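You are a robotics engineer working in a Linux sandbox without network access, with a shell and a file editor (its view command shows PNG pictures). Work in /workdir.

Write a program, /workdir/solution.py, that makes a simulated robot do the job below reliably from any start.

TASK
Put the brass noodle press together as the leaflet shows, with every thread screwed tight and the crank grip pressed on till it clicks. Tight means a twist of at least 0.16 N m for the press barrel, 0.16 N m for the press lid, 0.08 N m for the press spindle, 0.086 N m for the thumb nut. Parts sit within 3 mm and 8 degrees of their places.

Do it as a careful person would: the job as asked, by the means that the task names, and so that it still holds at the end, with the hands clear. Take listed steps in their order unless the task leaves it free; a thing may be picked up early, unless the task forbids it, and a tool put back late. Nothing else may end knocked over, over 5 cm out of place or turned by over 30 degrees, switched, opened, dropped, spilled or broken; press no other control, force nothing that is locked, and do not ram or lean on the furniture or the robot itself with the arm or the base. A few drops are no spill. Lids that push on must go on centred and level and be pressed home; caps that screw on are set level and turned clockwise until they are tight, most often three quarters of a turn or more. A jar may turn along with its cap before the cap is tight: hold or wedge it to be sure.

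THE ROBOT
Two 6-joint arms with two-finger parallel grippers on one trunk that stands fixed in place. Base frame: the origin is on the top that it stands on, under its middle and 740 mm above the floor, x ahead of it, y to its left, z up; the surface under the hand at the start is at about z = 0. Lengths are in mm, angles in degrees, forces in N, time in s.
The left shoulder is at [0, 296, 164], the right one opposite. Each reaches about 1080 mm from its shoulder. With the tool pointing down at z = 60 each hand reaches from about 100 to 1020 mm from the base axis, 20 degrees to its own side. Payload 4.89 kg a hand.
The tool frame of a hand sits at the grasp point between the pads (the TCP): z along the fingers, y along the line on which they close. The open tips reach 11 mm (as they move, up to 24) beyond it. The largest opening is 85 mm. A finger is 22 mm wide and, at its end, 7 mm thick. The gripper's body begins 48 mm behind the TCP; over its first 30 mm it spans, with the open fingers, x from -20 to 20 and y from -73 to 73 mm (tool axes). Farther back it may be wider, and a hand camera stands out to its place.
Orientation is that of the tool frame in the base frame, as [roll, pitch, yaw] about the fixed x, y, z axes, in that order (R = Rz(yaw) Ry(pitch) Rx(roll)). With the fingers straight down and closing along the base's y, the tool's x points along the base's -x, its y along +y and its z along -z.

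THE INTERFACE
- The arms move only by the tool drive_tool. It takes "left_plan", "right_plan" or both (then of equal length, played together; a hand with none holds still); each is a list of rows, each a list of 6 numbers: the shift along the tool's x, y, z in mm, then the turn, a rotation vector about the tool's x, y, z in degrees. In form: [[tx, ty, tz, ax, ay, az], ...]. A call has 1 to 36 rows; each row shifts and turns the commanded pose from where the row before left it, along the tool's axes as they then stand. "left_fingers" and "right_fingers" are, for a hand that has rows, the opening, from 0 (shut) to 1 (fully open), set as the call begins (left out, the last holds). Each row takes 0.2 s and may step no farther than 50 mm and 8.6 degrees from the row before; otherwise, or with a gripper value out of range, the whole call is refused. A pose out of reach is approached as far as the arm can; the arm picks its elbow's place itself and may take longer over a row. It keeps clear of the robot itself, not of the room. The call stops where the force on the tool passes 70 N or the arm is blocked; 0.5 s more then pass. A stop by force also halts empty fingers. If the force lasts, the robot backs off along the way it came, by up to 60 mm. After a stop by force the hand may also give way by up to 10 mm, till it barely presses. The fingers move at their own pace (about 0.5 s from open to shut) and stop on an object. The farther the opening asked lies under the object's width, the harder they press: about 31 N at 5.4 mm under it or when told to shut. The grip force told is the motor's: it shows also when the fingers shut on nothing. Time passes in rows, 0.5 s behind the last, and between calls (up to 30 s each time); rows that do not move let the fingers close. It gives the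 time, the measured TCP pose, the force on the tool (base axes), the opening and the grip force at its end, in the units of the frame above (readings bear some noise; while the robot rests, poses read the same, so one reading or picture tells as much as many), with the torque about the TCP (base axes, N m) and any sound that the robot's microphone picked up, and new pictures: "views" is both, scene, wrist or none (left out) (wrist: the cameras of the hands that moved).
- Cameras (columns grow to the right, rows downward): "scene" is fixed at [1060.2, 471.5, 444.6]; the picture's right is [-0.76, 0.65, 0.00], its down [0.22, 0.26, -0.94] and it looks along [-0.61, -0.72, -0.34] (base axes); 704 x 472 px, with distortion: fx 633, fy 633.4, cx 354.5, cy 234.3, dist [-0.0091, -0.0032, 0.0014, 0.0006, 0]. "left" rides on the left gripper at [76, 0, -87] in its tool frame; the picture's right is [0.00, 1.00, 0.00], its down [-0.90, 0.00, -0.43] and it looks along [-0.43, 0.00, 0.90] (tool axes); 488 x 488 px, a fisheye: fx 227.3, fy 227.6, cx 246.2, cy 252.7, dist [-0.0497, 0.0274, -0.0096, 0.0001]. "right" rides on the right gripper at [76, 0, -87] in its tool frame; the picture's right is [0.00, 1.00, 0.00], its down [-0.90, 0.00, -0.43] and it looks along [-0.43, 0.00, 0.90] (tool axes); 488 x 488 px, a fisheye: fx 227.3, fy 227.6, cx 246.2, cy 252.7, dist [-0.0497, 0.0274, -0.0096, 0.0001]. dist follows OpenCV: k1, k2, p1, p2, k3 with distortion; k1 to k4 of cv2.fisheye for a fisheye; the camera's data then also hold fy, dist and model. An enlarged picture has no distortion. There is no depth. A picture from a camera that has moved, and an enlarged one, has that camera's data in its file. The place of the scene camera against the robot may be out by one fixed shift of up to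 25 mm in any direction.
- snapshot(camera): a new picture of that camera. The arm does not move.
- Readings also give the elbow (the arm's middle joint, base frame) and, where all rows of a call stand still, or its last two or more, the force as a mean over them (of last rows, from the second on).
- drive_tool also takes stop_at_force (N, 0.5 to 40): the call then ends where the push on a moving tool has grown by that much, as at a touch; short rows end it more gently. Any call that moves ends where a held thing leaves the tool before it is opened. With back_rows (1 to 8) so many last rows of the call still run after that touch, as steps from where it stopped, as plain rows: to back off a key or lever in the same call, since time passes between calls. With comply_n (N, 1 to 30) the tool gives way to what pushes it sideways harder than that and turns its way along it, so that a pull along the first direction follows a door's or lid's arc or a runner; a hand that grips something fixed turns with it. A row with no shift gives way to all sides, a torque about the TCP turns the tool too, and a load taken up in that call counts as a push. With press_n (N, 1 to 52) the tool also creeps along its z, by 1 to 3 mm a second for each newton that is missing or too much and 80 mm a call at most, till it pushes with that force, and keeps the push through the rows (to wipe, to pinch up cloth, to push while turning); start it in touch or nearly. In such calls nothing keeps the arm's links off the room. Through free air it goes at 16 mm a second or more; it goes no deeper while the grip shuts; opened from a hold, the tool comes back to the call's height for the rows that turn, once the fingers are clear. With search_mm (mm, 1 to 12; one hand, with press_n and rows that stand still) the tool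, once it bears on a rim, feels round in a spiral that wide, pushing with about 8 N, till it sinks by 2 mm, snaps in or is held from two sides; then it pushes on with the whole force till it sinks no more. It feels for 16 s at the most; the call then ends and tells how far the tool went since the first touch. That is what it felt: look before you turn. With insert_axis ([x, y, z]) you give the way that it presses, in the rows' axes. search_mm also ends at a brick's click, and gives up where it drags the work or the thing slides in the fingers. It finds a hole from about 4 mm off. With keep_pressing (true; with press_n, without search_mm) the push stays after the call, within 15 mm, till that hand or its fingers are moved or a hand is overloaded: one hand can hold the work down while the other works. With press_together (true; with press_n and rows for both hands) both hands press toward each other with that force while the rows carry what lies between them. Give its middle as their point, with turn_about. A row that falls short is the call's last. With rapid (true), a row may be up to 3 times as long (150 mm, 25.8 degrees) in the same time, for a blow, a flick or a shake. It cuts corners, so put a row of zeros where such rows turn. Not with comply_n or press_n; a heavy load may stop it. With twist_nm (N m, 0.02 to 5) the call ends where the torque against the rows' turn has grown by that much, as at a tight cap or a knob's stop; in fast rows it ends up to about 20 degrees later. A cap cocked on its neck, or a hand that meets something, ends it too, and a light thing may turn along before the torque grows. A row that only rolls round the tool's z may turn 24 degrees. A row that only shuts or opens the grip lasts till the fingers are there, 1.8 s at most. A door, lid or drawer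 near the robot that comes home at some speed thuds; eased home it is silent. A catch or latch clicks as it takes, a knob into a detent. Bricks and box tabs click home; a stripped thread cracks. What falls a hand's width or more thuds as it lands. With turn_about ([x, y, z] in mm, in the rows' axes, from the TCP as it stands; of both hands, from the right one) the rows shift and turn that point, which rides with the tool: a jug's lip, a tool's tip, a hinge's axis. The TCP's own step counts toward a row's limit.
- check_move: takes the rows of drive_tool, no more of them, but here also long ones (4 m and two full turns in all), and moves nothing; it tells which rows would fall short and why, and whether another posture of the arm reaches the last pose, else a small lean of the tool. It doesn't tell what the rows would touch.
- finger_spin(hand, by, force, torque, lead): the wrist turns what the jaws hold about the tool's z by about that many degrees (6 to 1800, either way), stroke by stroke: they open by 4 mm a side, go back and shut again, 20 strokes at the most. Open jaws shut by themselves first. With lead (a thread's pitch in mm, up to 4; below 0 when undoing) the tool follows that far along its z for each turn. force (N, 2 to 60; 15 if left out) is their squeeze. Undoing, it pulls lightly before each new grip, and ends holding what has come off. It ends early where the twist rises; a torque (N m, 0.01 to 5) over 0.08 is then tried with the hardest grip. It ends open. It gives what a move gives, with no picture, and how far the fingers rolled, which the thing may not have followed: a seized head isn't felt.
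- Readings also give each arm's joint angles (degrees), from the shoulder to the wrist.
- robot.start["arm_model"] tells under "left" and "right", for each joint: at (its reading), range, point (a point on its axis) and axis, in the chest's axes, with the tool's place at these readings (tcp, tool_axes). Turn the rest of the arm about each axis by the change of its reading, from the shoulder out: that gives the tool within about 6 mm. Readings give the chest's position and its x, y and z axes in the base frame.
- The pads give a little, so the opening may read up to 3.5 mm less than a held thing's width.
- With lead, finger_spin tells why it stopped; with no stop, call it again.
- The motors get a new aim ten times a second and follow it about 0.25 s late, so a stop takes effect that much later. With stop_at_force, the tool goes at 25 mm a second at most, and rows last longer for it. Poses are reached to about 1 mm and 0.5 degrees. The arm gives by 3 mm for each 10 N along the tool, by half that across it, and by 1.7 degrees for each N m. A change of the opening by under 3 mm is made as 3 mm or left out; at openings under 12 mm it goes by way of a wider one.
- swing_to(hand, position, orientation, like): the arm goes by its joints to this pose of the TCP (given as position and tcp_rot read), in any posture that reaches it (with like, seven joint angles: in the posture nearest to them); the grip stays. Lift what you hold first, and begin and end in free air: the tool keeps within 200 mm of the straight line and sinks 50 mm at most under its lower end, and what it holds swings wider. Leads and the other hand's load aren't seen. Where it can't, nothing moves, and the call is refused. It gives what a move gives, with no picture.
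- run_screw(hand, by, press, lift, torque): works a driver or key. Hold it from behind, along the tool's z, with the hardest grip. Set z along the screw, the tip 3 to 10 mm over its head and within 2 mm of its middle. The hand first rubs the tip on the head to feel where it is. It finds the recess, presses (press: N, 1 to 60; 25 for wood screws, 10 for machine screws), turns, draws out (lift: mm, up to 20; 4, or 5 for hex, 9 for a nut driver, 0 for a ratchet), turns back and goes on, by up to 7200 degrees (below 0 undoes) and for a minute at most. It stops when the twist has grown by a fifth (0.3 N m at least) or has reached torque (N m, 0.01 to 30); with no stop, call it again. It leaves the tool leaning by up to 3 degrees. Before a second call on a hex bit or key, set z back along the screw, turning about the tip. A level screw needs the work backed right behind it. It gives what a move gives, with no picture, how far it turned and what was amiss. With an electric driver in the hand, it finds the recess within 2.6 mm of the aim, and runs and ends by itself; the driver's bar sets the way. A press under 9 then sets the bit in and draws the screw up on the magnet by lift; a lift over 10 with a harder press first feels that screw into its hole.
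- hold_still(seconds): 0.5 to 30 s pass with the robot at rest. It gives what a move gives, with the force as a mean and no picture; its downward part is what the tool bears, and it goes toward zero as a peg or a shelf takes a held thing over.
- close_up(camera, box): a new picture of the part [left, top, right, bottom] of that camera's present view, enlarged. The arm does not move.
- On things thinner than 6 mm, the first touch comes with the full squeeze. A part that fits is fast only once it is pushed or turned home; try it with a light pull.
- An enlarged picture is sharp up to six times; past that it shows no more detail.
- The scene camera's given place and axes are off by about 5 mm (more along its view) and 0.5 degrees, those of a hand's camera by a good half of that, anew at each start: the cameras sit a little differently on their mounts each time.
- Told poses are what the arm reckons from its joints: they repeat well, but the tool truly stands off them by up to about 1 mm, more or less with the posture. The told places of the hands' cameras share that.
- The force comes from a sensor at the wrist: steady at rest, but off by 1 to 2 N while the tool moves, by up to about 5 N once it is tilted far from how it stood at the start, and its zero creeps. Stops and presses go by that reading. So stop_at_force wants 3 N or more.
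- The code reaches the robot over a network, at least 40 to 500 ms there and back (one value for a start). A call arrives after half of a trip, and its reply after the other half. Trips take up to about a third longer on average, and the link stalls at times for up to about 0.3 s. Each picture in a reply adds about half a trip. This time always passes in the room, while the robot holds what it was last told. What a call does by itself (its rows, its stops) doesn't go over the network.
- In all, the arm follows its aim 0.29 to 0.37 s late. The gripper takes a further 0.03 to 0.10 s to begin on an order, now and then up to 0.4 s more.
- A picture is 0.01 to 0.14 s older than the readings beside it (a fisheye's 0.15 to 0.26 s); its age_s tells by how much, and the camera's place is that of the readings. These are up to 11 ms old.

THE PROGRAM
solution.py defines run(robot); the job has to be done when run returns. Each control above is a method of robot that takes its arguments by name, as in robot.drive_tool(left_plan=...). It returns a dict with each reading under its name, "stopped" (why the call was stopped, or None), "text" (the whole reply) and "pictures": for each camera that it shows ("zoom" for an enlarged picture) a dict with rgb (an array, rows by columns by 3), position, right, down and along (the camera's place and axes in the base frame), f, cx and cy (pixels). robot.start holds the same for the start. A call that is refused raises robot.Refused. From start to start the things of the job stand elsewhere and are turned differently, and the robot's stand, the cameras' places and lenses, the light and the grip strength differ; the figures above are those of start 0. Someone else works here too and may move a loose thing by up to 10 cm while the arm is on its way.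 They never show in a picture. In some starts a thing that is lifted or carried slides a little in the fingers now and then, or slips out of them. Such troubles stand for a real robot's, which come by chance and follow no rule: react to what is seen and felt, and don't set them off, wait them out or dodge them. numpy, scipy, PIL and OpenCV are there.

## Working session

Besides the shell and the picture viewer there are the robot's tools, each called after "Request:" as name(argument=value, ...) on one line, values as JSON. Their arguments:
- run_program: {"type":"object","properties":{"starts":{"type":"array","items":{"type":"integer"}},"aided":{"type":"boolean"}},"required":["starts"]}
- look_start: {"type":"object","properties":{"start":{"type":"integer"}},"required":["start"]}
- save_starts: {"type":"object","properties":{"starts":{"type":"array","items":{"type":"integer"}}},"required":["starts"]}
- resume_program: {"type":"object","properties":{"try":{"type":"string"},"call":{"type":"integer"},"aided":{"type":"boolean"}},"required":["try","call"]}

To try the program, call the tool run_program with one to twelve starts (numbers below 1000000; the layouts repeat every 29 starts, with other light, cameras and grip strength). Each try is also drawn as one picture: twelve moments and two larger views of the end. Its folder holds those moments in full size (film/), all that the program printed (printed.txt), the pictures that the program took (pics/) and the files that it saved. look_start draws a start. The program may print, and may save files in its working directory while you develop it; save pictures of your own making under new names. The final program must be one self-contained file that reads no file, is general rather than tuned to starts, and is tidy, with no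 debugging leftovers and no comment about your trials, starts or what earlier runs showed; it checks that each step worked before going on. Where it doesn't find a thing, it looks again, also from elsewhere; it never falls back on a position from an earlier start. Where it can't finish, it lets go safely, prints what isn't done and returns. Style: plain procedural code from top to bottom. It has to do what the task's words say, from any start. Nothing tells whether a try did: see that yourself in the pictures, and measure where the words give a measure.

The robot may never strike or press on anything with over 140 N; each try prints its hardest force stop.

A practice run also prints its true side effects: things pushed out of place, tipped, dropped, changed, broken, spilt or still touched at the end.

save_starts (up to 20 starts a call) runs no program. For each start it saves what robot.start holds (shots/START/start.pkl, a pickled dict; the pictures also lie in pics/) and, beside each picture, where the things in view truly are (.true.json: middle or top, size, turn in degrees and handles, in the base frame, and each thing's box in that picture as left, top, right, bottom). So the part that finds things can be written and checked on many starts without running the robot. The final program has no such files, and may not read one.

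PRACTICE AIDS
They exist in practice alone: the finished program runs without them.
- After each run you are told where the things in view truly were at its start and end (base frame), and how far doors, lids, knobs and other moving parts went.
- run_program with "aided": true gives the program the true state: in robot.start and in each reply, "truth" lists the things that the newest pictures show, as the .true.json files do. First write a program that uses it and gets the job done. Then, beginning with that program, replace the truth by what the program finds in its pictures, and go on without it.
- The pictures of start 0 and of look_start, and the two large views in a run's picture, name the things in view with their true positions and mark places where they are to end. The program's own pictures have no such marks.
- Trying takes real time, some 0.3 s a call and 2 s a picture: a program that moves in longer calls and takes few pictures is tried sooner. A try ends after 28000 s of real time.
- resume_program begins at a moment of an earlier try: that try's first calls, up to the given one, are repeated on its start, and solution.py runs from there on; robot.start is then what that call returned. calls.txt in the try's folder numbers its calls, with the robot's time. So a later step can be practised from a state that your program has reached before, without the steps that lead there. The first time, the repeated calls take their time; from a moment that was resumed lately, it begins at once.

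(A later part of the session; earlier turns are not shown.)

```bash
cd /workdir; cat src/c2_find.py src/c3_see.py
```

```text
# ---------------------------------------------------------------- finding things in wide views

def greenness(view):
    """Per pixel: 1 on the board's felt, -1 off it, 0 where it is too dark to tell."""
    if 'green' not in view:
        r, g, b = np.moveaxis(cv2.GaussianBlur(view['rgb'].astype(np.float32), (0, 0), 0.8), 2, 0)
        total = r + g + b
        green = (2 * g - r - b > 0.065 * total) & (g - r > -0.025 * total)
        view['green'] = (np.where(green, 1, -1) * (total > 100)).astype(np.float32)
    return view['green']


def flat_grid(xs, ys, z):
    x, y = np.meshgrid(xs, ys, indexing='ij')
    return np.dstack([x, y, 0 * x + z])


def find_board(views):
    """The middle and the yaw, but for half a turn, of the rectangle that takes in the most green; or None."""
    best, steps = (0.45, None), np.arange(-700.0, 701, 8)
    grid = flat_grid(steps, steps, BOARD_TOP)
    for yaw in np.arange(0, 180, 2.0):
        points = grid @ spun(yaw).T + [550, 0, 0]
        votes = np.array([sample(greenness(view), pixels(view, points)) for view in views])
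        green = np.maximum(votes, 0).sum(axis=0) / np.maximum(abs(votes).sum(axis=0), 1)
        cover = cv2.blur(green, tuple(int(n) for n in BOARD_HALF[::-1] / 4), borderType=cv2.BORDER_CONSTANT)
        if cover.max() > best[0]:
            best = (cover.max(), (points.reshape(-1, 3)[cover.argmax()] * [1, 1, 0], yaw))
    return best[1]


def in_sight(view, points):
    """Whether these points lie well inside the hand camera's picture and clear of the gripper."""
    tool = view['fingers'][1]
    rays = points - view['position']
    rays /= np.linalg.norm(rays, axis=-1, keepdims=True)
    x, y, z = np.moveaxis(rays @ tool, -1, 0)
    behind_hand = (x < -1.5 * z) | ((x < -0.56 * z) & (abs(y) > 0.3 * z))
    return (rays @ view['axes'][:, 2] > 0.4) & (rays[..., 2] < -0.55) & ~behind_hand


def tint_of(view, points):
    """Mean colour at these points against the felt's: logarithms of red over green, blue over green, and green."""
    felt = np.median(view['rgb'][greenness(view) > 0], axis=0) if (greenness(view) > 0).any() else 100.0
    r, g, b = np.moveaxis(np.log((sample(view['rgb'], pixels(view, points)).mean(axis=-2) + 8) / (felt + 8)), -1, 0)
    return np.stack([r - g, b - g, g], -1)


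def sketch(name):
    """For a search from afar: points and directions of a standing part's top edges, and points within them."""
    shape = SHAPES[name]
    if name == 'crank':
        edges = [(np.add(a, t * np.subtract(b, a)), np.subtract(b, a) / np.linalg.norm(np.subtract(b, a)))
                 for a, b in shape['lines'] for t in np.linspace(0.2, 0.8, 2 + int(abs(b[0] - a[0]) / 12))]
        within = [(x, 0, 9) for x in (-8, 10, 25, 40, 55, 69)]
    else:
        edges = [(radius * level(a) + height * UP, level(a + 90)) for radius, height in shape['rings'][:2]
                 for a in np.linspace(0, 360, int(4 + radius), endpoint=False)]
        radius, height = shape['rings'][0]
        within = [0.65 * radius * level(a) + height * UP for a in range(0, 360, 60)]
    return np.array([e[0] for e in edges]), np.array([e[1] for e in edges]), np.array(within, float)


def likely_poses(name, view):
    """Poses on the board or close beside it at which a wide view shows something like the part, the best first."""
    middle, yaw = world['board']
    grid = flat_grid(*(np.arange(-half - 45, half + 46, 2.5) for half in BOARD_HALF), BOARD_TOP)
    grid[(abs(grid[..., :2]) > BOARD_HALF + 2).any(axis=2), 2] = 0
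    feet, (points, ways, within) = middle + grid @ spun(yaw).T, sketch(name)
    scores, turns = np.zeros(feet.shape[:2]), np.zeros(feet.shape[:2])
    for turn in np.arange(yaw, yaw + 360, 6 if name == 'crank' else 360):
        axes = spun(turn)
        cells = np.argwhere(np.ones(scores.shape, bool))
        for point in within @ axes.T:
            tops = feet[tuple(cells.T)] + point
            cells = cells[in_sight(view, tops) & (sample(greenness(view), pixels(view, tops)) < 0.5)]
        if len(cells):
            cells = tuple(cells.T)
            at, normals = traced(view, (feet[cells], axes), points, ways)
            odd = (tint_of(view, feet[cells][:, None] + within @ axes.T) - SHAPES[name]['tint']) / [0.15, 0.25, 0.6]
            score = agreement(sample(edges_of(view, 1.0), at), normals).mean(axis=1)
            score *= 0.25 + 0.75 * np.exp(-0.5 * (odd ** 2).sum(axis=1))
            turns[cells] = np.where(score > scores[cells], turn, turns[cells])
            scores[cells] = np.maximum(score, scores[cells])
    peaks = np.argwhere((scores == ndimage.maximum_filter(scores, 9)) & (scores > 0.3))
    return [(feet[i, j], spun(turns[i, j]), scores[i, j]) for i, j in sorted(peaks, key=lambda p: -scores[tuple(p)])]


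def fit_border(views, images, rim, middle, yaw, stages):
    """Place and yaw at which the images step up most across a rim, given as (point, way inward), and that step.
    Each stage tries shifts up to so far, in steps so long, and seven turns of so many degrees either way."""
    points, inward = (np.array([edge[k] for edge in rim], float) for k in (0, 1))
    for far, step, turn in stages:
        steps = np.arange(-far, far + 1, step)
        spots, tries = flat_grid(steps, steps, 0).reshape(-1, 1, 3) + middle, []
        for angle in yaw + turn * np.arange(-7, 8):
            inner, outer = (spots + (points + s * (1.5 + 0.7 * step) * inward) @ spun(angle).T for s in (1, -1))
            scores = sum((np.clip(sample(image, pixels(view, inner)) - sample(image, pixels(view, outer)), 0, 1)
                          * in_sight(view, outer)).mean(axis=1) for view, image in zip(views, images))
            tries.append((spots[scores.argmax(), 0], angle, scores.max()))
        middle, yaw, score = max(tries, key=lambda t: t[2])
    return middle, yaw, score


def true_up_board(views):
    """Fit the felt's border closely, and turn the board's frame so that its wooden holders lie where they belong."""
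    (x, y), z = BOARD_HALF, BOARD_TOP
    rim = [((t * x, s * y, z), (0, -s, 0)) for s in (-1, 1) for t in np.linspace(-0.95, 0.95, 16)]
    rim += [((s * x, t * y, z), (-s, 0, 0)) for s in (-1, 1) for t in np.linspace(-0.9, 0.9, 8)]
    images = [greenness(view) / 2 for view in views]
    middle, yaw, _ = fit_border(views, images, rim, *world['board'], [(24, 4, 0.7), (4, 1, 0.15)])
    holders = [(130 + a, 70 + b, 40) for a in (-10, 10) for b in (-10, 10)]
    holders += [(a, b, 20) for a in (173, 223) for b in (-93, -67)]
    green = {}
    for angle in (yaw, yaw + 180):
        points = middle + np.array(holders) @ spun(angle).T
        votes = np.concatenate([sample(greenness(v), pixels(v, points))[in_sight(v, points)] for v in views])
        green[angle] = votes.sum() / (len(votes) + 1)
    world['board'] = (middle, wrap(min(green, key=green.get)))


def find_leaflet(views):
    """Fit the lower part of the leaflet's pale face against the wood round it. Gives whether it showed."""
    slope = np.array([0, 148, 258]) / np.hypot(148, 258)
    rim = [((x, -97, 5), slope) for x in np.linspace(-200, 200, 12)]
    rim += [((side * 210, -97, 5) + s * slope, (-side, 0, 0)) for side in (-1, 1) for s in np.linspace(8, 120, 6)]
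    images = [np.float32(3.3 * np.log((view['rgb'][..., 2] + 8.0) / (view['rgb'][..., 0] + 8.0))) for view in views]
    middle, yaw = world['board']
    behind = middle + 320 * level(yaw + 90)
    middle, yaw, score = fit_border(views, images, rim, behind, yaw, [(100, 5, 2.5), (8, 1, 0.5)])
    log('leaflet', middle, yaw, score)
    if score > 0.5:
        world['leaflet'] = leaflet_points(middle, yaw)
    return score > 0.5


# ---------------------------------------------------------------- looking

def part_zoom(robot, name, pose, margin):
    balls = balls_of(name, pose)
    view = view_from(*measured())
    middle = (balls[:, :3].min(axis=0) + balls[:, :3].max(axis=0)) / 2
    across = np.linalg.norm(pixels(view, balls[:, :3]) - pixels(view, middle), axis=1).max() / scale_of(view, middle)
    return zoom(robot, middle, across + 6 + margin)


def clear_enough(name, share):
    return share > SHAPES[name].get('sure', 0.5)


def see_loose(robot, name, pose, reach, any_level=False):
    """Look closely for a part within this reach of a pose, at its height or on any level that it may stand on.
    Gives its pose and the share of its outline that shows."""
    (foot, axes), (middle, yaw) = pose, world['board']
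    over = (abs((foot - middle) @ spun(yaw))[:2] - BOARD_HALF).max()
    levels = [BOARD_TOP] * int(over < 15) + [0.0] * int(over > -15) + [CRANK_REST] * int(name == 'crank')
    levels = [z for z in levels if any_level or abs(z - foot[2]) < 2.5] or [foot[2]]
    view, lean = part_zoom(robot, name, pose, reach), 1.0 if lean_of(axes) > 2 else 0.0
    ray = foot + axes @ SHAPES[name]['pivot'] - view['position']
    span = [reach, reach, 0.5, lean, lean, min(reach, 6) * (name == 'crank')]
    fits = [locate(name, (foot + ray * (z - foot[2]) / ray[2], axes), [view], span) for z in levels]
    pose, share = max(fits, key=lambda fit: fit[1])
    log('loose', name, pose[0].round(1), round(share, 2), miss(name, pose))
    return pose, share


def in_hand(name, pose, share):
    """How a part at this pose lies in the hand: its pose in the tool frame and the hand's tilt that sets it upright."""
    place, tool = measured()
    axes = tool.T @ pose[1]
    tilt = np.degrees(np.arctan2(axes[0, 2], -axes[2, 2]))
    return dict(name=name, pose=(tool.T @ (pose[0] - place), axes), share=share, tilt=tilt if abs(tilt) > 2.5 else 0.0)


def pose_of(held):
    place, tool = measured()
    return place + tool @ held['pose'][0], tool @ held['pose'][1]


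def see_taken(robot, name):
    """How the part lies in the fingers that have just shut on it."""
    foot, axes = places[name]
    if name != 'crank':
        closing = measured()[1][:, 1]
        ahead = np.cross(closing, axes[:, 2]) / np.linalg.norm(np.cross(closing, axes[:, 2]))
        axes = np.column_stack([ahead, np.cross(axes[:, 2], ahead), axes[:, 2]])
    view = part_zoom(robot, name, (foot, axes), 4)
    loose, sunk = (6.0, 1.0) if lean_of(axes) > 2 else (SHAPES[name].get('wobble', 0.4), 0.3)
    pose, share = locate(name, (foot, axes), [view], [1.5, 1.5, sunk, loose, loose, 2.0 * (name == 'crank')])
    log('taken', name, round(share, 2), 'lean', round(lean_of(pose[1]), 1), 'in tool', in_hand(name, pose, 0)['pose'][0].round(2))
    if share < 0.4:
        pose = (foot, axes)
    held = in_hand(name, pose, share)
    if name == 'spindle':
        held['square'] = yaw_of(locate('square', pose, [view], [0.3, 0.3, 0.3, 0, 0, 45])[0][1]) - angles_of()[0]
    return held


def see_held(robot, held):
    """Measure the carried part again, as it may have slid or swung round between the pads.
    Gives whether it shows, and still lies straight enough in the hand to be set on."""
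    name, pose, tilt = held['name'], pose_of(held), held['tilt']
    view, loose = part_zoom(robot, name, pose, 6), SHAPES[name].get('wobble', 0.4)
    found, share = settle(name, pose, [view], [0.7, 0.3, 1, loose / 3, 1.5, 0.5 * (name == 'crank')])
    for span in ([1, 0.5, 6, loose, 9, 0.5], [5, 1, 12, loose, 18, 0.5], [12, 1, 16, 1.7, 60, 0.5]):
        if share < 0.85 * held['share']:
            fit = locate(name, pose, [view], span)
            if fit[1] > 1.15 * share:
                found, share = fit
    log('SLID' if np.linalg.norm(found[0] - pose[0]) > 1.5 or share < 0.5 else 'held', name, ((found[0] - pose[0]) @ pose[1]).round(1), 'lean', round(lean_of(found[1]), 1), round(share, 2), miss(name, found))
    if share > 0.35:
        held.update(in_hand(name, found, held['share']))
    return share > 0.55 * held['share'] and abs(held['tilt'] - tilt) < 12


def see_on_press(robot, name):
    """Look at the part's seat from two sides. Notes where the part stands there, and gives whether it does."""
    part, target = PARTS[name], world['target']
    top = max([post[3] for other in fitted for post in posts_of(other)] + [part['stop'] + part['bulk'][-1][1]])
    pose = (np.r_[target[:2], part['home']], spun(world['crank yaw'] if name == 'crank' else 0))
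    heading, views = heading_of(target), []
    for side in (-90, 90) if angles_of()[0] < heading else (90, -90):
        travel(robot, np.r_[target[:2], top + 45], heading + side, opening=85, rest=1)
        views.append(part_zoom(robot, name, pose, 8))
    shape, droop = 'stem' if name == 'piston' else name, 9 if name == 'crank' else 1
    found, share = locate(shape, pose, views, [3, 3, 3, 1, droop, 5 * (name == 'crank')])
    if share < 0.48:
        half = (part['rim'] - part['home']) / 2
        found, share = locate(name, (pose[0] + half * UP, pose[1]), views, [6, 6, half + 4, 9, 9, 0])
    log('on press', name, (found[0] - pose[0]).round(2), 'lean', round(lean_of(found[1]), 1), round(share, 2))
    places.pop(name, None)
    if share < 0.48:
        return False
    places[name] = found
    if name == 'spindle':
        world['square'] = yaw_of(locate('square', found, views, [0.3, 0.3, 0.3, 0, 0, 45])[0][1])
    return True


def see_pin(robot):
    """Measure the crank's pin from two sides and make it the target."""
    pose = (np.r_[places['nut'][0][:2], PARTS['crank']['home']], spun(yaw_of(places['crank'][1])))
    pin = np.array([CRANK_ARM, 0, 31])
    world['target'] = pose[0] + pose[1] @ pin
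    heading, views = heading_of(world['target']), []
    for side in (-90, 90) if angles_of()[0] < heading else (90, -90):
        travel(robot, world['target'] + 45 * UP, heading + side, opening=85, rest=1)
        views.append(zoom(robot, world['target'] - 12 * UP, 32))
    for turn in (6, 45):
        found, share = locate('pin', pose, views, [1, 1, 1, 1, 1, turn])
        log('pin', (found[0] + found[1] @ pin).round(1), round(share, 2), round(yaw_of(found[1]), 1))
        if share > 0.5:
            places['crank'], world['target'] = found, found[0] + found[1] @ pin
            break


def viewpoints():
    """Poses (place, yaw, tilt) high over the board that the arm can take up with room to spare."""
    (middle, board_yaw), posts, shape, poses = world['board'], obstacles(), hand_balls(85), []
    for along in (-260, -130, 0, 130, 260):
        eye = middle + along * level(board_yaw) + 357 * UP
        for turn, tilt in [(turn, tilt) for turn in (0, 90, 180, 270) for tilt in (0, 25)]:
            yaw = heading_of(eye) + wrap(board_yaw + turn - heading_of(eye))
            axes = facing(yaw, tilt)
            place = eye - axes @ world['mount'][0]
            _, heading, spare = arm_balls(place, axes)
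            clear = post_gaps(np.c_[place + shape[:, :3] @ axes.T, shape[:, 3]], posts).min()
            if min(spare, clear, leaflet_gap(place, axes, shape)) > 12 and abs(yaw - heading) < 150:
                poses.append((place, yaw, tilt))
    return poses


def claimed(name, pose, view):
    """Whether another thing stands at this pose or between it and the camera."""
    top, posts = pose[0] + pose[1] @ SHAPES[name]['pivot'], obstacles(name)
    return sight_gaps(top[None], view['position'], posts[posts[:, 2] > 6])[0] < -2


def survey(robot):
    """Look over the board from one viewpoint after another till all loose parts are found standing on it.
    The first views are kept, to tell later what has changed."""
    middle, yaw = world['board']
    cells = np.vstack([flat_grid(np.linspace(-390, 390, 27), np.linspace(-195, 195, 14), z).reshape(-1, 3)
                       for z in (BOARD_TOP, 90)]) @ spun(yaw).T + middle
    rise_to(robot, 265)
    poses, need, kept = viewpoints(), np.ones(len(cells)), world.setdefault('overviews', [])
    press = np.array([[*places['stand'][0][:2], 40, 200]])
    seen = [in_sight(view, cells) * (300 / np.linalg.norm(cells - view['position'], axis=1)).clip(0, 1) ** 2
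            * (sight_gaps(cells, view['position'], press) > 0)
            for view in [view_from(place, facing(*angles)) for place, *angles in poses]]
    for _ in range(min(7, len(poses))):
        if all(name in places for name in ORDER) and len(kept) >= 4:
            break
        best = int(np.argmax([need @ cover for cover in seen]))
        need *= 1 - 0.9 * seen.pop(best)
        viewpoint = poses.pop(best)
        travel(robot, *viewpoint, opening=85, rest=1)
        view = snap(robot)
        if len(kept) < 4:
            kept.append((viewpoint, view))
        for name in [name for name in ORDER if name not in places]:
            guesses = [pose[:2] for pose in likely_poses(name, view) if not claimed(name, pose, view)][:3]
            rest = middle + spun(yaw) @ [160, -80, CRANK_REST]
            if name == 'crank' and in_sight(view, rest + np.outer([-10, 75], level(yaw))).all():
                guesses.insert(0, (rest, spun(yaw)))
            for guess in guesses:
                pose, share = see_loose(robot, name, guess, 9, any_level=True)
                if clear_enough(name, share):
                    places[name] = pose
                    break
    log('SURVEY' if any(n not in places for n in ORDER) else 'survey', 'missing', [n for n in ORDER if n not in places])


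def calibrate(sightings):
    """Put the camera's mount right so that all sightings of the stand's plate, as (view, middle), agree."""
    def misses(guess):
        turn, rows = Rotation.from_rotvec(guess[3:6], degrees=True).as_matrix(), [guess[:3] / 3, guess[3:6] / 0.3]
        for view, plate in sightings:
            tool, ray = view['fingers'][1], plate - view['position']
            off = view['position'] + tool @ (guess[:3] + turn @ tool.T @ ray) - np.r_[guess[6:], STAND_PLATE]
            rows.append((off - 0.7 * ray * (off @ ray) / (ray @ ray)) / 0.15)
        return np.concatenate(rows)

    result = optimize.least_squares(misses, np.r_[np.zeros(6), sightings[-1][1][:2]], loss='soft_l1', f_scale=3)
    log('calibrate', result.x.round(2), (0.15 * abs(result.fun[6:]).max()).round(2), len(sightings))
    world['mount'] = (world['mount'][0] + result.x[:3], Rotation.from_rotvec(result.x[3:6], degrees=True).as_matrix())
    world['target'] = np.r_[result.x[6:], 0]
    places['stand'] = (world['target'], np.eye(3))


def look_around(robot):
    """Find the board, the stand, the leaflet and the parts, and measure the hand camera on the way."""
    pictures = robot.start['pictures']
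    views = [dict(picture, axes=camera_axes(picture)) for picture in pictures.values()]
    board = find_board(views)
    near_side = board[0] - 320 * level(wrap(board[1] + 90, 180)) if board else np.zeros(3)
    hand, other = ('left', 'right') if near_side[1] > 0 else ('right', 'left')
    (place, tool), camera = measured(hand), pictures[hand]
    world.update(hand=hand, mount=(tool.T @ (camera['position'] - place), np.eye(3)),
                 lens=dict(camera, axes=tool.T @ camera_axes(camera), size=len(camera['rgb'])))
    move(robot, np.r_[aim[other][0][:2], max(360, aim[other][0][2])], 0, hand=other)
    move(robot, world['base'][other] * [1, 1, 0] + [330, 134 * side_of(other), 620], 0, hand=other)
    rise_to(robot, 330)
    for y in (-300, -50, 200):
        if board is None:
            move(robot, [500, y, 400], 0, rest=1)
            views.append(snap(robot))
            board = find_board(views)
    if board is None:
        return False
    world['board'], stand, reach = board, board[0], [40, 40, 12]
    heading, sightings, views = heading_of(stand), [], []
    for height, turn in ((300, 0), (200, 120), (120, 120), (120, 0), (120, -120), (200, -120)):
        if height < 200 and not sightings:
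            return False
        move(robot, np.r_[(stand - 70 * (height > 250) * level(heading))[:2], height], heading + turn, rest=1)
        view = zoom(robot, stand + STAND_PLATE * UP, 42 + reach[0])
        pose, share = locate('stand', (stand, np.eye(3)), [view], [*reach, 0, 0, 0])
        log('stand', pose[0].round(1), round(share, 2))
        if share > 0.6:
            sightings.append((view, pose[0] + STAND_PLATE * UP))
            stand, reach = pose[0], [16, 16, 4]
        if height >= 200:
            views.append(snap(robot))
    if len(sightings) < 4:
        return False
    calibrate(sightings)
    views = [view_of(view) for view in views]
    true_up_board(views)
    log('board', world['board'])
    if not find_leaflet(views):
        move(robot, np.r_[world['board'][0][:2], 330], heading + wrap(world['board'][1] - 90 - heading), rest=1)
        find_leaflet(views + [snap(robot)])
    survey(robot)
    for name in [name for name in ORDER if name not in places]:
        see_spots(robot, name, [(None, view) for _, view in world['overviews']], stand)
    world['first posts'] = part_posts()
    return True
```

```bash
cd /workdir; cat src/c4_lost.py
```

```text
# ---------------------------------------------------------------- finding a part that has fallen or been moved

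def extent_of(name):
    """Half of the part's largest measure."""
    balls = balls_of(name, (np.zeros(3), np.eye(3)))
    return ((balls[:, :3] + balls[:, 3:]).max(axis=0) - (balls[:, :3] - balls[:, 3:]).min(axis=0)).max() / 2


def screened(view, points, posts, clouds=()):
    """Whether these points show in line with a post or a cloud of points, or close beside one."""
    rim = np.array([level(a) for a in range(0, 360, 30)])
    bodies = [np.vstack([radius * rim + [x, y, z] for z in (BOARD_TOP, top)]) for x, y, radius, top in posts]
    mask = np.zeros(view['rgb'].shape[:2], np.float32)
    for body in bodies + list(clouds):
        cv2.fillConvexPoly(mask, cv2.convexHull(np.int32(pixels(view, body).clip(-999, 999))), 1)
    return sample(ndimage.maximum_filter(mask, 7), pixels(view, points)) > 0


def changes(cells, before, new):
    """How far the colours of a grid of cells are from those in an earlier view, and where that can be told."""
    (middle, yaw), eye = world['board'], before['position']
    behind = eye + (cells - eye) * (eye[2] - BOARD_TOP) / (eye[2] - cells[..., 2:])
    felt = (abs((behind - middle) @ spun(yaw))[..., :2] < BOARD_HALF - 5).all(axis=2)
    vacated, old = screened(before, cells, world['first posts']), tint_of(before, cells[:, :, None])
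    old[vacated] = 0
    low, high = ndimage.minimum_filter(old, (3, 3, 1)), ndimage.maximum_filter(old, (3, 3, 1))
    change = np.maximum(np.maximum(low - new, new - high), 0)[..., :2].sum(axis=2)
    return change, ~vacated | (felt & ~screened(before, cells, fixtures()))


def oddities(cells, view, new):
    """How far the colours of a grid of cells are from the usual ones along the nearest border of the board, and
    where that can be told."""
    middle, yaw = world['board']
    over = abs((cells - middle) @ spun(yaw))[..., :2] - BOARD_HALF
    along, across = (ndimage.median_filter(new[..., :2], size) for size in ((91, 1, 1), (1, 91, 1)))
    change = abs(new[..., :2] - np.where(over[..., 1:] > over[..., :1], along, across)).sum(axis=2)
    return change - 0.06, (over < 60).all(axis=2) & ~screened(view, cells, fixtures())


def newcomers(name, cells, before, after):
    """For a grid of cells: whether a view shows them, and how much it looks as if the part has come there.
    The view is held against a like one from before, if one is given."""
    new = tint_of(after, cells[:, :, None])
    change, shown = changes(cells, before, new) if before else oddities(cells, after, new)
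    shown &= in_sight(after, cells)
    shown &= ~screened(after, cells, part_posts(name), [world['leaflet']] if 'leaflet' in world else [])
    changed = (change > 0.1) & shown & (sample(greenness(after), pixels(after, cells)) < -0.5)
    odd = (new - SHAPES[name]['tint']) / [0.25, 0.4, 0.9]
    return shown, changed / (1 + (odd ** 2).sum(axis=2))


def new_spots(name, pairs, near):
    """Points where the part may have come to lie, by pairs of earlier and present views: the likeliest first."""
    (middle, yaw), size = world['board'], extent_of(name)
    steps = [np.arange(-half - 110, half + 111, 2.0) for half in BOARD_HALF]
    cells = middle + flat_grid(*steps, BOARD_TOP + 3 + 0.3 * PARTS[name]['bulk'][-1][1]) @ spun(yaw).T
    shown, like = np.sum([newcomers(name, cells, *pair) for pair in pairs], axis=0)
    like = ndimage.gaussian_filter(like / (shown + 0.5), size / 4)
    peaks = (like == ndimage.maximum_filter(like, int(size))) & (like > 0.055)
    merits = like[peaks] / (300 + np.linalg.norm((cells[peaks] - near)[:, :2], axis=1))
    log('spots', [(round(m, 2), s.round()) for m, s in sorted(zip(like[peaks], cells[peaks]), key=lambda s: -s[0])])
    return cells[peaks][np.argsort(-merits)][:3]


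def close_viewpoints(spot, earlier):
    """The two poses over a spot that show it best: from near by, from two sides, and not as earlier views did."""
    posts, choices = obstacles(), []
    for height, turn, tilt in product((130, 190, 250), range(-150, 151, 30), (0, 25)):
        yaw = heading_of(spot) + turn
        place = spot - (height - spot[2]) * facing(yaw, tilt)[:, 2]
        ray = place + facing(yaw, tilt) @ world['mount'][0] - spot
        shown = np.clip(sight_gaps(spot[None], spot + ray, posts[posts[:, 3] > 45])[0] / 15, 0.01, 1)
        shown *= min([1] + [np.linalg.norm(view['position'] - spot - ray) / 120 for view in earlier])
        cost = arm_strain(place, yaw, tilt, posts) + hand_strain(place, yaw, tilt, 85, posts) + 0.4 * tilt
        choices.append((ray / (ray @ ray) * shown * np.exp(-cost / 15), (place, yaw, tilt)))
    pair = max(combinations(choices, 2), key=lambda two: np.linalg.norm(np.cross(two[0][0], two[1][0])))
    return sorted((viewpoint for _, viewpoint in pair), key=lambda viewpoint: abs(viewpoint[1] - angles_of()[0]))


def attitudes(name):
    """The ways in which a part may lie, as (yaw, pitch, roll); the spindle doesn't stand on its head."""
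    if name == 'crank':
        slants = [*product((-14, 0, 14), (0, -35, 35, -90, 90, -120, 120)), *product((0, 16), (150, 180, 210))]
        return [(yaw, *slant) for slant in slants for yaw in range(0, 360, 8)]
    return [(yaw, lean, 0) for lean in range(0, 121 if name == 'spindle' else 181, 15)
            for yaw in np.linspace(0, 360, 1 + int(35 * np.sin(np.radians(lean))), endpoint=False)]


def sunk(name, pose):
    """How far a part at this pose would reach into the board or the table."""
    (middle, yaw), base = world['board'], base_of(name, pose)
    on_board = (abs((base - middle) @ spun(yaw))[:2] < BOARD_HALF - extent_of(name)).all()
    return BOARD_TOP * on_board - base[2]


def evidence(name, pose, share, views):
    """A fitted pose counts the more, the more edges it explains, the less bare felt shows within it and the less
    it sinks into the ground."""
    shape = SHAPES['whole ' + name]
    body = [(radius - 1) * level(a) + z * UP for (radius, low), (_, high) in zip(shape['profile'], shape['profile'][1:])
            for z in np.arange(low + 1, high, 3) for a in range(0, 360, 30)]
    body = pose[0] + (np.array(body) + shape.get('axis', 0)) @ pose[1].T
    covered = np.mean([tint_of(view, body[:, None])[:, 0] > 0.05 for view in views])
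    edges = sum(len(outline('whole ' + name, pose, view)[0]) for view in views)
    return edges * (share * covered) ** 3 * np.exp(-max(0, sunk(name, pose) - 3) / 4)


def any_pose(name, spot, views):
    """Fit a part round this spot, whichever way it lies. Gives its pose and the share of its outline that shows."""
    (middle, board_yaw), steps, turned = world['board'], np.arange(-22, 23, 2.0), name != 'crank'
    off_board = (abs((spot - middle) @ spun(board_yaw))[:2] > BOARD_HALF - 25).any()
    shifts = np.vstack([flat_grid(steps, steps, z).reshape(-1, 3) for z in [12, 20, 28] + [0, 6] * int(off_board)])
    tries, span = [], [2, 2, 4, 6, 6, 0] if turned else [2, 2, 3, 9, 6, 3]
    for angles in attitudes(name):
        axes = Rotation.from_euler('ZYX', angles, degrees=True).as_matrix()
        foot = spot * [1, 1, 0] - base_of(name, (np.zeros(3), axes))
        scores = sweep('whole ' + name, (foot, axes), views, shifts, 1.2)
        tries.append((scores.max(), angles[1:], (foot + shifts[scores.argmax()], axes)))
    best = {}
    for _, slant, pose in sorted(tries, key=lambda t: -t[0]):
        best.setdefault(slant, pose)
    fits = [locate('whole ' + name, pose, views, span) for pose in list(best.values())[:13 if turned else 6]]
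    fits.sort(key=lambda fit: evidence(name, *fit, views))
    waist, span = ([0, 0, PARTS[name]['belt'][1]], span) if turned else ([31.1, 0, 4.5], [5, 4, 6, 12, 1.5, 1.5])
    for ((foot, axes), _), flip in product(fits[-3:], [(-1, 1, -1), (-1, -1, 1), (1, -1, -1)][:1 if turned else 3]):
        if 45 < lean_of(axes) < 135 or not turned:
            fits.append(locate('whole ' + name, (foot + (axes - axes * flip) @ waist, axes * flip), views, span))
    return max(fits, key=lambda fit: evidence(name, *fit, views))


def see_fallen(robot, name, spot):
    """Look at a spot from two sides, and if need be from two more. Notes how the part lies there, if it does."""
    views = []
    while name not in places and len(views) < 4:
        for viewpoint in close_viewpoints(spot, views):
            travel(robot, *viewpoint, opening=85, rest=1)
            views.append(zoom(robot, spot, extent_of(name) + 28))
        (foot, axes), share = any_pose(name, spot, views[-2:])
        log('FALLEN', name, base_of(name, (foot, axes)).round(), round(lean_of(axes)), round(share, 2), truth(name) and truth(name)['tilt'])
        if clear_enough('whole ' + name, share) and -35 < sunk(name, (foot, axes)) < 8:
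            places[name] = (foot, axes if lean_of(axes) > 2.5 else spun(yaw_of(axes)))
    return name in places


def see_spots(robot, name, pairs, near):
    return any(see_fallen(robot, name, spot) for spot in new_spots(name, pairs, near))


def search(robot, name):
    """Look for a part that has gone from its place or from the fingers: on its seat, where the board has changed,
    then everywhere, and last at whatever else lies about. Gives whether it was found."""
    near, pairs = measured()[0], []
    rise_to(robot, 265)
    if np.linalg.norm((near - world['target'])[:2]) < 90 and see_on_press(robot, name):
        return True
    for viewpoint, before in world['overviews']:
        travel(robot, *viewpoint, opening=85, rest=1)
        pairs.append((before, snap(robot)))
    if not see_spots(robot, name, pairs, near):
        survey(robot)
    return name in places or see_spots(robot, name, [(None, after) for _, after in pairs], near)
```

```bash
cd /workdir; cat src/d_job.py
```

```text
# ---------------------------------------------------------------- taking a part

def grasp_point(name, tilt):
    """Where the part's foot is to lie in the tool frame, with the hand so tilted against the part."""
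    part = PARTS[name]
    pinch = np.array([-np.clip(0.3 * tilt, -8, 8), 0, tip_reach(part['width'])])
    on_part = [10.0 * (name == 'crank'), 0, part['tips'] if abs(tilt) < 10 else part['low']]
    return pinch - on_part @ facing(0, tilt)


def grasp_place(name, pose, yaw, tilt):
    """Where the TCP is to stand to take a part at this pose."""
    return pose[0] - facing(yaw, tilt) @ grasp_point(name, tilt - lean_toward(pose[1], yaw))


def grasp_choices(name, tilts, tried):
    """Ways to take the part, as (cost, yaw, tilt, opening). Yaws that have been tried in vain cost more."""
    part, foot, posts, choices = PARTS[name], places[name][0], obstacles(name), []
    for tilt in tilts:
        around = heading_of(foot + 120 * np.sin(np.radians(tilt)) * level(90 * side_of(world['hand'])))
        yaws = around + np.arange(-150, 151, 15.0)
        if name == 'crank':
            yaws = [around + np.clip(wrap(yaw_of(places[name][1]) - around), -171, 171)]
        for yaw in yaws:
            place = grasp_place(name, places[name], yaw, tilt)
            eye = place + facing(yaw, tilt) @ world['mount'][0] + 40 * UP
            sight = np.array([(*(eye + s * (foot + 10 * UP - eye)), 6) for s in np.linspace(0.2, 0.85, 8)])
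            cost = (arm_strain(place, yaw, tilt, posts) + 0.2 * tilt + 15 * (tilt > 0)
                    + 6 * (post_gaps(sight, posts).min() < 0) + abs(lean_toward(places[name][1], yaw + 90))
                    + 5 * sum(abs(wrap(yaw - other)) < 40 for other in tried))
            for margin in (8.0, 5.0, 3.0):
                opening = part['width'] + 2 * margin
                tight = hand_strain(place, yaw, tilt, opening, posts) + 1.5 * (8 - margin)
                choices.append((cost + tight, yaw, tilt, opening))
    return choices


def best_grasp(name, tried):
    choices = grasp_choices(name, [0], tried)
    if min(choices)[0] > 15 and name != 'crank' and places[name][0][2] < STAND_PLATE - 10:
        choices += grasp_choices(name, [15, 25, 35, 45], tried)
    return min(choices)[1:]


def cramped(name, yaw, tilt, opening):
    """Whether the hand is likely to touch something else as it takes the part so."""
    return hand_strain(grasp_place(name, places[name], yaw, tilt), yaw, tilt, opening, obstacles(name)) > 25


def gripping():
    return reading('width') > 2.5 and reading('gripper_force') > 5


def holding(name):
    return gripping() and abs(reading('width') - PARTS[name]['width']) < 4


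def pick(robot, name, tried):
    """Look at the part from close by and take it. Gives how it lies in the hand, or None."""
    part, expected = PARTS[name], places[name]
    yaw, tilt, opening = best_grasp(name, tried)
    hover = (part['bulk'][-1][1] - part['tips'] + 25) * UP
    care = dict(stop_at_force=12) if cramped(name, yaw, tilt, opening) else {}
    travel(robot, grasp_place(name, expected, yaw, tilt) + hover, yaw, tilt, opening=opening, rest=1, **care)
    tried.append(yaw)
    pose, share = see_loose(robot, name, places.pop(name), 12)
    if not clear_enough(name, share):
        return None
    places[name] = pose
    if np.linalg.norm(pose[0] - expected[0]) > 4:
        log('MOVED', name, (pose[0] - expected[0]).round(1))
        tried.pop()
        return None
    if name == 'crank':
        yaw += np.clip(wrap(yaw_of(pose[1]) - yaw), -3, 3)
    target = grasp_place(name, pose, yaw, tilt)
    if move(robot, target + hover - 15 * UP, yaw, tilt, **care) and shift(robot, target, 5, rest=1, stop_at_force=5):
        pose, share = see_loose(robot, name, pose, 4)
        if clear_enough(name, share):
            places[name] = pose
            off = (grasp_place(name, pose, yaw, tilt) - measured()[0]) * [1, 1, 0]
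            log('centre', name, 'yaw', round(yaw), 'tilt', tilt, 'opening', opening, off.round(2))
                shift(robot, aim[world['hand']][0] + off)
            set_fingers(robot, 0)
            if holding(name):
                tried.pop()
                return see_taken(robot, name)
            set_fingers(robot, opening)
    log('NO GRIP', name, bool(state['stopped']), reading('width'))
    rise(robot, hover[2], step=15)
    return None


def odd_holds(name, pose):
    """Holds for a part that lies awkwardly, as (yaw, width, point): across its belt (the crank's is its pin), by its
    ends, or across the crank's arm. The first is the one for standing it up."""
    (foot, axes), (width, height), length = pose, PARTS[name]['belt'], PARTS[name]['bulk'][-1][1]
    belt, holds = foot + axes @ [CRANK_ARM * (name == 'crank'), 0, height], []
    for yaw in np.degrees(np.arctan2(axes[1, 2], axes[0, 2])) + np.arange(0, 360, 30):
        skew = abs(axes[:, 2] @ level(yaw + 90))
        if skew < 0.2 and (name != 'crank' or lean_of(axes) < 120):
            holds.append((yaw, width, belt))
        elif skew > 0.9 and name not in ('barrel', 'crank'):
            holds.append((yaw, length, foot + length / 2 * axes[:, 2]))
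    if name == 'crank':
        width = PARTS[name]['width'] if abs(axes[2, 1]) < 0.7 else length
        holds += [(yaw_of(axes) + turn, width, foot + axes @ [x, 0, 4.5]) for turn in (0, 180) for x in (30, 10, 50)]
    return holds


def odd_grasp(name, pose, hold, tilt):
    """Place and yaw of the hand for such a hold, its finger tips clear of the ground."""
    yaw, width, point = hold
    tool = facing(yaw, tilt)
    tip = point + (3 + 0.05 * width) * tool[:, 2]
    tip[2] = max(tip[2], base_of(name, pose)[2] + 2 + 11 * abs(tool[2, 0]))
    place = tip - tip_reach(width) * tool[:, 2]
    heading = heading_of(place - 242 * tool[:, 2])
    return place, heading + wrap(yaw - heading)


def strain_to_retake(name, pose, posts):
    """How hard it would be to take a part from this pose: from above, or so that it can be stood up."""
    if lean_of(pose[1]) > 20:
        tilt, width = TILTS[1], PARTS[name]['belt'][0]
        place, yaw = odd_grasp(name, pose, odd_holds(name, pose)[0], tilt)
    else:
        heading, tilt, width = heading_of(pose[0]), 0, PARTS[name]['width']
        yaw = heading + (wrap(yaw_of(pose[1]) - heading) if name == 'crank' else 90 * side_of(world['hand']))
        place = grasp_place(name, pose, yaw, 0)
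    return arm_strain(place, yaw, tilt, posts) + hand_strain(place, yaw, tilt, width + 16, posts)


def resting_place(held, tilt):
    """TCP place and yaw for setting the held part on a free spot of the board where it is easy to take again."""
    name, (middle, board_yaw), now = held['name'], world['board'], stance()
    posts, radius = obstacles(name), 45 if name == 'crank' else PARTS[name]['bulk'][0][0]
    grid = flat_grid(np.arange(-300, 301, 30), np.arange(-120, 121, 30), BOARD_TOP).reshape(-1, 3)
    spots = middle + grid @ spun(board_yaw).T
    gaps = post_gaps(np.c_[spots, np.full(len(spots), radius)], posts).min(axis=1)
    costs = 0.03 * np.linalg.norm(spots - now[0], axis=1) + np.interp(gaps, [-30, 10, 45], [300, 10, 0])
    best = (np.inf, None, None)
    for cost, spot in zip(np.sort(costs), spots[np.argsort(costs)]):
        for yaw in [now[1], *(heading_of(spot) + np.arange(-150, 151, 30))]:
            total = cost + 0.03 * abs(yaw - now[1])
            if total < best[0]:
                foot, axes = (facing(yaw, tilt) @ part for part in held['pose'])
                place = spot - base_of(name, (foot, axes))
                total += arm_strain(place, yaw, tilt, posts) + strain_to_retake(name, (place + foot, axes), posts)
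                total += hand_strain(place, yaw, tilt, reading('width') + 14, posts)
            if total < best[0]:
                way = line(now, (place, yaw, tilt), 60)
                total += 2 * max([0] + [-leaflet_gap(point + 25 * UP, tool, hand_balls(85)) for point, tool in way])
                best = min(best, (total, place, yaw), key=lambda choice: choice[0])
    log('rest', name, round(best[0], 1), best[1].round(), round(best[2]), round(tilt), 'from', round(now[1]), round(now[2]))
    return best[1:]


def put_down(robot, held, tilt):
    """Set the held part on a free place of the board with the hand so tilted. Notes its place if it then stands."""
    name = held['name']
    target, yaw = resting_place(held, tilt)
    places.pop(name)
    travel(robot, target + 12 * UP, yaw, tilt, held, rest=1)
    if gripping():
        shift(robot, target - 8 * UP, step=2, stop_at_force=3)
    if not gripping():
        log('LOST', name, 'putting down', measured()[0].round())
        return
    rise(robot, 0.5)
    foot, axes = pose_of(held)
    if lean_of(axes) < 10:
        places[name] = (np.r_[foot[:2], BOARD_TOP], spun(yaw_of(axes)))
    log('put down', name, (measured()[0] - target).round(1), round(lean_of(axes)))
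    set_fingers(robot, reading('width') + 14)
    rise(robot, PARTS[name]['bulk'][-1][1] - PARTS[name]['tips'] + 35, step=15)


def righting_choices(name, tried):
    """Ways to take a part that lies awkwardly, as (cost, place, yaw, tilt, opening, last tilt). The last tilt is the
    hand's for setting it down: upright if the hand can turn that far, else on its side."""
    axes, posts, choices = places[name][1], obstacles(name), []
    for hold, tilt in product(odd_holds(name, places[name]), range(TILTS[0], TILTS[1] + 1, 10)):
        (place, yaw), width = odd_grasp(name, places[name], hold, tilt), hold[1]
        lean, by_ends = lean_toward(axes, yaw), abs(axes[:, 2] @ level(yaw + 90)) > 0.7
        last = np.clip(wrap(tilt - lean), *TILTS)
        left = abs(wrap(tilt - lean) - last)
        if by_ends or (left > 8 and abs(lean) < 120):
            last, left = tilt, lean_of(axes)
        cost = (arm_strain(place, yaw, tilt, posts) + 0.1 * abs(tilt) + 15 * by_ends + 3 * (width < 8)
                + min(left, 8) + left * (0.35 + 0.1 * len(tried)) + 5 * sum(abs(wrap(yaw - t)) < 15 for t in tried))
        for margin in (8.0, 5.0, 3.0):
            tight = hand_strain(place, yaw, tilt, width + 2 * margin, posts) + 1.5 * (8 - margin)
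            choices.append((cost + tight, place, yaw, tilt, width + 2 * margin, last))
    return choices


def awkward(name, tried):
    """Whether the part has to be set down anew before it can be taken the usual way."""
    foot, axes = places[name]
    if name == 'crank' and foot[2] < STAND_PLATE:
        return lean_of(axes) > 14 or len(tried) % 3 == 2 or cramped(name, *best_grasp(name, tried))
    return lean_of(axes) > 20


def turn_up(robot, name, tried):
    """Take a part that lies awkwardly and set it down again: on its foot, or else so that this can be done next.
    Gives False if there is no room for the hand."""
    cost, place, yaw, tilt, opening, last = min(righting_choices(name, tried), key=lambda choice: choice[0])
    log('TURN', name, round(cost), place.round(), round(yaw), tilt, round(last), opening)
    if cost > 100:
        return False
    tried.append(yaw)
    travel(robot, np.r_[place[:2], aim[world['hand']][0][2]], yaw, opening=opening)
    if travel(robot, place + 30 * UP, yaw, tilt, rest=1, stop_at_force=12):
        shift(robot, place, step=5, rest=1, stop_at_force=5)
    if measured()[0][2] < place[2] + 3:
        set_fingers(robot, 0)
    if gripping():
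        put_down(robot, in_hand(name, places[name], 0), last)
        if name in places:
            tried.clear()
    else:
        log('NO GRIP', name, (measured()[0] - place).round(1), reading('width'))
        places.pop(name)
        set_fingers(robot, opening)
    return True


# ---------------------------------------------------------------- setting it on the press

def start_yaw(held):
    """The hand's yaw for setting the part on: wound back for a thread, and so that the crank lies along the board."""
    heading, board_yaw = heading_of(world['target']), world['board'][1]
    if held['name'] == 'crank':
        return heading + np.clip(wrap(world['crank yaw'] - heading), -171, 171)
    if held['name'] == 'spindle':
        return heading + 150 - (heading + 150 + held['square'] - board_yaw) % 90
    return heading + (150 if 'pitch' in PARTS[held['name']] else 0)


def carry(robot, held, yaw):
    """Bring the held part over its seat: low across the board, then up beside the press."""
    name = held['name']
    target = np.r_[world['target'][:2], PARTS[name]['rim'] + 12] - facing(yaw, held['tilt']) @ held['pose'][0]
    start = aim[world['hand']][0]
    away = np.linalg.norm((start - target)[:2])
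    if away > 200:
        beside = np.r_[target[:2] + (start - target)[:2] * 160 / away, start[2] + 10]
        posts = obstacles(name)
        near = np.linalg.norm(posts[:, :2] - beside[:2], axis=1) < posts[:, 2] + 70
        beside[2] += max(posts[near, 3], default=BOARD_TOP) - pose_of(held)[0][2]
        if not travel(robot, beside, angles_of()[0], held['tilt'], held):
            return False
    return travel(robot, target, yaw, held['tilt'], held, rest=1)


def insert(robot, held, yaw):
    """Lower the part into its seat, feeling for it where it lands on a rim. Gives whether it went in."""
    name, part, hand = held['name'], PARTS[held['name']], world['hand']
    axes = facing(yaw, held['tilt'])
    above = np.r_[world['target'][:2], part['rim'] + 3.5]
    if not move(robot, above - axes @ held['pose'][0], yaw, held['tilt'], step=3, rest=1, stop_at_force=4):
        return False
    off = pose_of(held)[0] - above
    way = [aim[hand][0]]
    for height, step in ((part['rim'] - 4, 1.5), (part['stop'] + 5, 4.0), (part['stop'] - 2, 1.2)):
        place = aim[hand][0] - np.r_[0.7 * off[:2], off[2]] + (max(height, part['stop'] - 2) - above[2]) * UP
        if place[2] < way[-1][2]:
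            way += straight(way[-1], place, step)
    follow(robot, [(place, axes) for place in way[1:]], stop_at_force=4)
    for options in (dict(press_n=7), dict(press_n=8, search_mm=3)):
        log('down', name, (pose_of(held)[0] - np.r_[above[:2], part['stop']]).round(2), reading('wrist_force'))
        if pose_of(held)[0][2] < part['stop'] + 1.2 or not holding(name):
            break
        follow(robot, [aim[hand]] * 5, insert_axis=[float(v) for v in -axes[2]], **options)
        if part['stop'] + 3 < pose_of(held)[0][2] < part['rim'] - 3:
            rise(robot, part['stop'] - 2 - pose_of(held)[0][2], step=2, stop_at_force=5)
    off = pose_of(held)[0] - np.r_[above[:2], part['stop']]
    return holding(name) and -6 < off[2] < 2.2 and np.linalg.norm(off[:2]) < 4.5


def set_on(robot, held):
    """Carry the part to the press and seat it. Where it won't go in, it is stood on the board again."""
    name, yaw = held['name'], start_yaw(held)
    for turn in (0, 3, -3):
        if carry(robot, held, yaw + turn) and holding(name):
            if not see_held(robot, held):
                break
            if insert(robot, held, yaw + turn):
                return True
            log('NOT IN', name, (pose_of(held)[0] - np.r_[world['target'][:2], PARTS[name]['stop']]).round(1))
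            if holding(name):
                rise(robot, PARTS[name]['rim'] + 12 - pose_of(held)[0][2], step=5)
        if not holding(name):
            log('LOST', name, pose_of(held)[0].round(), bool(state['stopped']))
            places.pop(name)
            return False
    put_down(robot, held, np.clip(held['tilt'], *TILTS))
    return False


# ---------------------------------------------------------------- making it fast

def turn_down(robot, held, angle, step, **options):
    """Turn the held part clockwise about its own axis, following its thread.
    Gives the angle turned and whether it ran free."""
    (place, yaw, tilt), local = stance(), held['pose'][0]
    foot = place + facing(yaw, tilt) @ local
    if tilt or abs(local[0]) > 2:
        step = min(step, 8.4)
    count = max(1, int(np.ceil(abs(angle) / step)))
    poses = []
    for turned in np.arange(1, count + 1) * angle / count:
        axes = facing(yaw - turned, tilt)
        poses.append((foot - axes @ local - PARTS[held['name']]['pitch'] * turned / 360 * UP, axes))
    free = follow(robot, poses, **options)
    return yaw - angles_of()[0], free


def regrip(robot, name, turned):
    """Wind the wrist back with open fingers and take the seated part from straight above."""
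    part, yaw = PARTS[name], heading_of(world['target']) + 150
    foot = np.r_[world['target'][:2], max(part['stop'] - part['pitch'] * turned / 360, part['home'])]
    set_fingers(robot, part['width'] + 9)
    move(robot, foot - facing(yaw) @ grasp_point(name, 0), yaw, step=10)
    zero = reading('wrist_torque')[2]
    set_fingers(robot, 0)
    return dict(name=name, tilt=0.0, pose=(grasp_point(name, 0), facing(0).T), zero=zero)


def screw_home(robot, name, held):
    """Screw the part down stroke by stroke, then tighten it in small steps, reading the twist at rest.
    A part that isn't held stands in its seat, and its height tells how far it has been turned at the most."""
    part = PARTS[name]
    total, turned = 360 * part['turns'], 0.0
    if held is None:
        turned = 360 * (part['stop'] + 0.7 - places[name][0][2]) / part['pitch']
    for _ in range(int(total / 280) + 7):
        held = held or regrip(robot, name, turned)
        if not holding(name):
            return False
        room, free, done = angles_of()[0] - heading_of(world['target']) + 150, True, 0.0
        if turned < total - 100:
            angle = min(room if held['tilt'] == 0 else 90, total - 70 - turned)
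            done, free = turn_down(robot, held, angle, 23.9, twist_nm=0.1)
            turned, room = turned + done, room - done
        if free and turned >= total - 100 and room > 20:
            done, free = turn_down(robot, held, room, 5.0, twist_nm=0.08)
            turned, room = turned + done, room - done
        log('stroke', name, round(turned), free, pose_of(held)[0].round(1), reading('wrist_force'), reading('wrist_torque')[2], reading('width'))
        if not free and turned < total - 250:
            log('COCKED', name, round(turned), state['stopped'])
            turned += turn_down(robot, held, -min(done + 15, 60), 8.0)[0]
            room = -90
        while not free and room > -10:
            done, _ = turn_down(robot, held, 2.0, 2.0)
            turned, room = turned + done, room - done
            log('  creep', round(turned), reading('wrist_torque')[2], held.get('zero'))
            if reading('wrist_torque')[2] - held.get('zero', 0.0) >= part['twist']:
                return True
        held = None
    return False


def let_go(robot, name):
    """Open the fingers and draw them up off the part."""
    part = PARTS[name]
    if reading('width') < part['width'] + 4:
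        set_fingers(robot, part['width'] + (4 if name == 'piston' else 10))
    top = max(part['stop'] + part['bulk'][-1][1], part['rim'] + 10 * (name == 'crank'))
    rise_to(robot, top + 50, step=10)


def press_grip(robot):
    """Push the grip home with the shut finger tips, harder if need be, till it clicks."""
    top = PARTS['grip']['stop'] + PARTS['grip']['bulk'][-1][1]
    over = np.r_[world['target'][:2], top + tip_reach(0) + 12]
    for force in (27, 36, 45):
        move(robot, over, angles_of()[0], opening=0, rest=3)
        if rise(robot, -18, step=2, stop_at_force=4):
            break
        follow(robot, [aim[world['hand']]] * 10, press_n=force)
        log('pressed', force, measured()[0].round(1), world['clicked'])
        if world['clicked']:
            break
    rise_to(robot, over[2] + 15, step=15)
    return world['clicked']


# ---------------------------------------------------------------- the job

def seated(name, height):
    """Whether the part was last seen straight on its seat, no higher than this."""
    if name not in places:
        return False
    foot, axes = places[name]
    return (np.linalg.norm((foot - world['target'])[:2]) < 3 and PARTS[name]['home'] - 3 < foot[2] < height
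            and lean_of(axes) < (10 if name == 'crank' else 5))


def fit_part(robot, name):
    """Fetch one part, set it on and make it fast, starting over where a step didn't work."""
    part, tried = PARTS[name], []
    world['clicked'] = False
    for _ in range(12):
        if name not in places and not search(robot, name):
            return False
        held = None
        if awkward(name, tried):
            if not turn_up(robot, name, tried):
                return False
            continue
        if not seated(name, part['stop'] + 2.5):
            held = pick(robot, name, tried)
            if held is not None and abs(held['tilt']) > 10:
                put_down(robot, held, held['tilt'])
                continue
            if held is None or not set_on(robot, held):
                continue
        fast = screw_home(robot, name, held) if 'pitch' in part else True
        let_go(robot, name)
        if name == 'grip':
            fast = press_grip(robot)
        see_on_press(robot, name)
        if fast and seated(name, part['home'] + 2.5):
            return True
        log('NOT FAST', name, fast, places.get(name, [None])[0])
    return False


def aim_at_next(robot, name):
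    """Take the place of the next seat from the part that has just been fitted."""
    foot, axes = places[name]
    if name in ('barrel', 'lid', 'spindle'):
        world['target'] = foot + PARTS[name]['bulk'][-1][1] * axes[:, 2]
    if name == 'spindle':
        world['crank yaw'] = world['board'][1] + wrap(world['square'] - world['board'][1], 90)
    if name == 'nut':
        see_pin(robot)
    log('target', world['target'].round(2), world.get('crank yaw'))


def withdraw(robot):
    """Set down whatever is still held, and lift the open hand clear."""
    aim[world['hand']] = measured()
    if gripping():
        rise(robot, 20 - measured()[0][2], step=5, stop_at_force=4)
        set_fingers(robot, reading('width') + 10)
    rise_to(robot, 340, step=20)


def run(robot):
    read(robot.start)
    world['hand'] = 'right'
    world['base'] = {}
    for hand in ('left', 'right'):
        aim[hand] = measured(hand)
        world['base'][hand] = np.array(state['chest position']) + state['arm_model'][hand]['point'][0]
    try:
        if look_around(robot):
            for name in ORDER:
                if not fit_part(robot, name):
                    break
                fitted.append(name)
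                aim_at_next(robot, name)
    except robot.Refused as refusal:
        print('A move was refused:', refusal)
    withdraw(robot)
    missing = [name for name in ORDER if name not in fitted]
    print('Not fitted: ' + ', '.join(missing) if missing else 'The press is assembled.')
```

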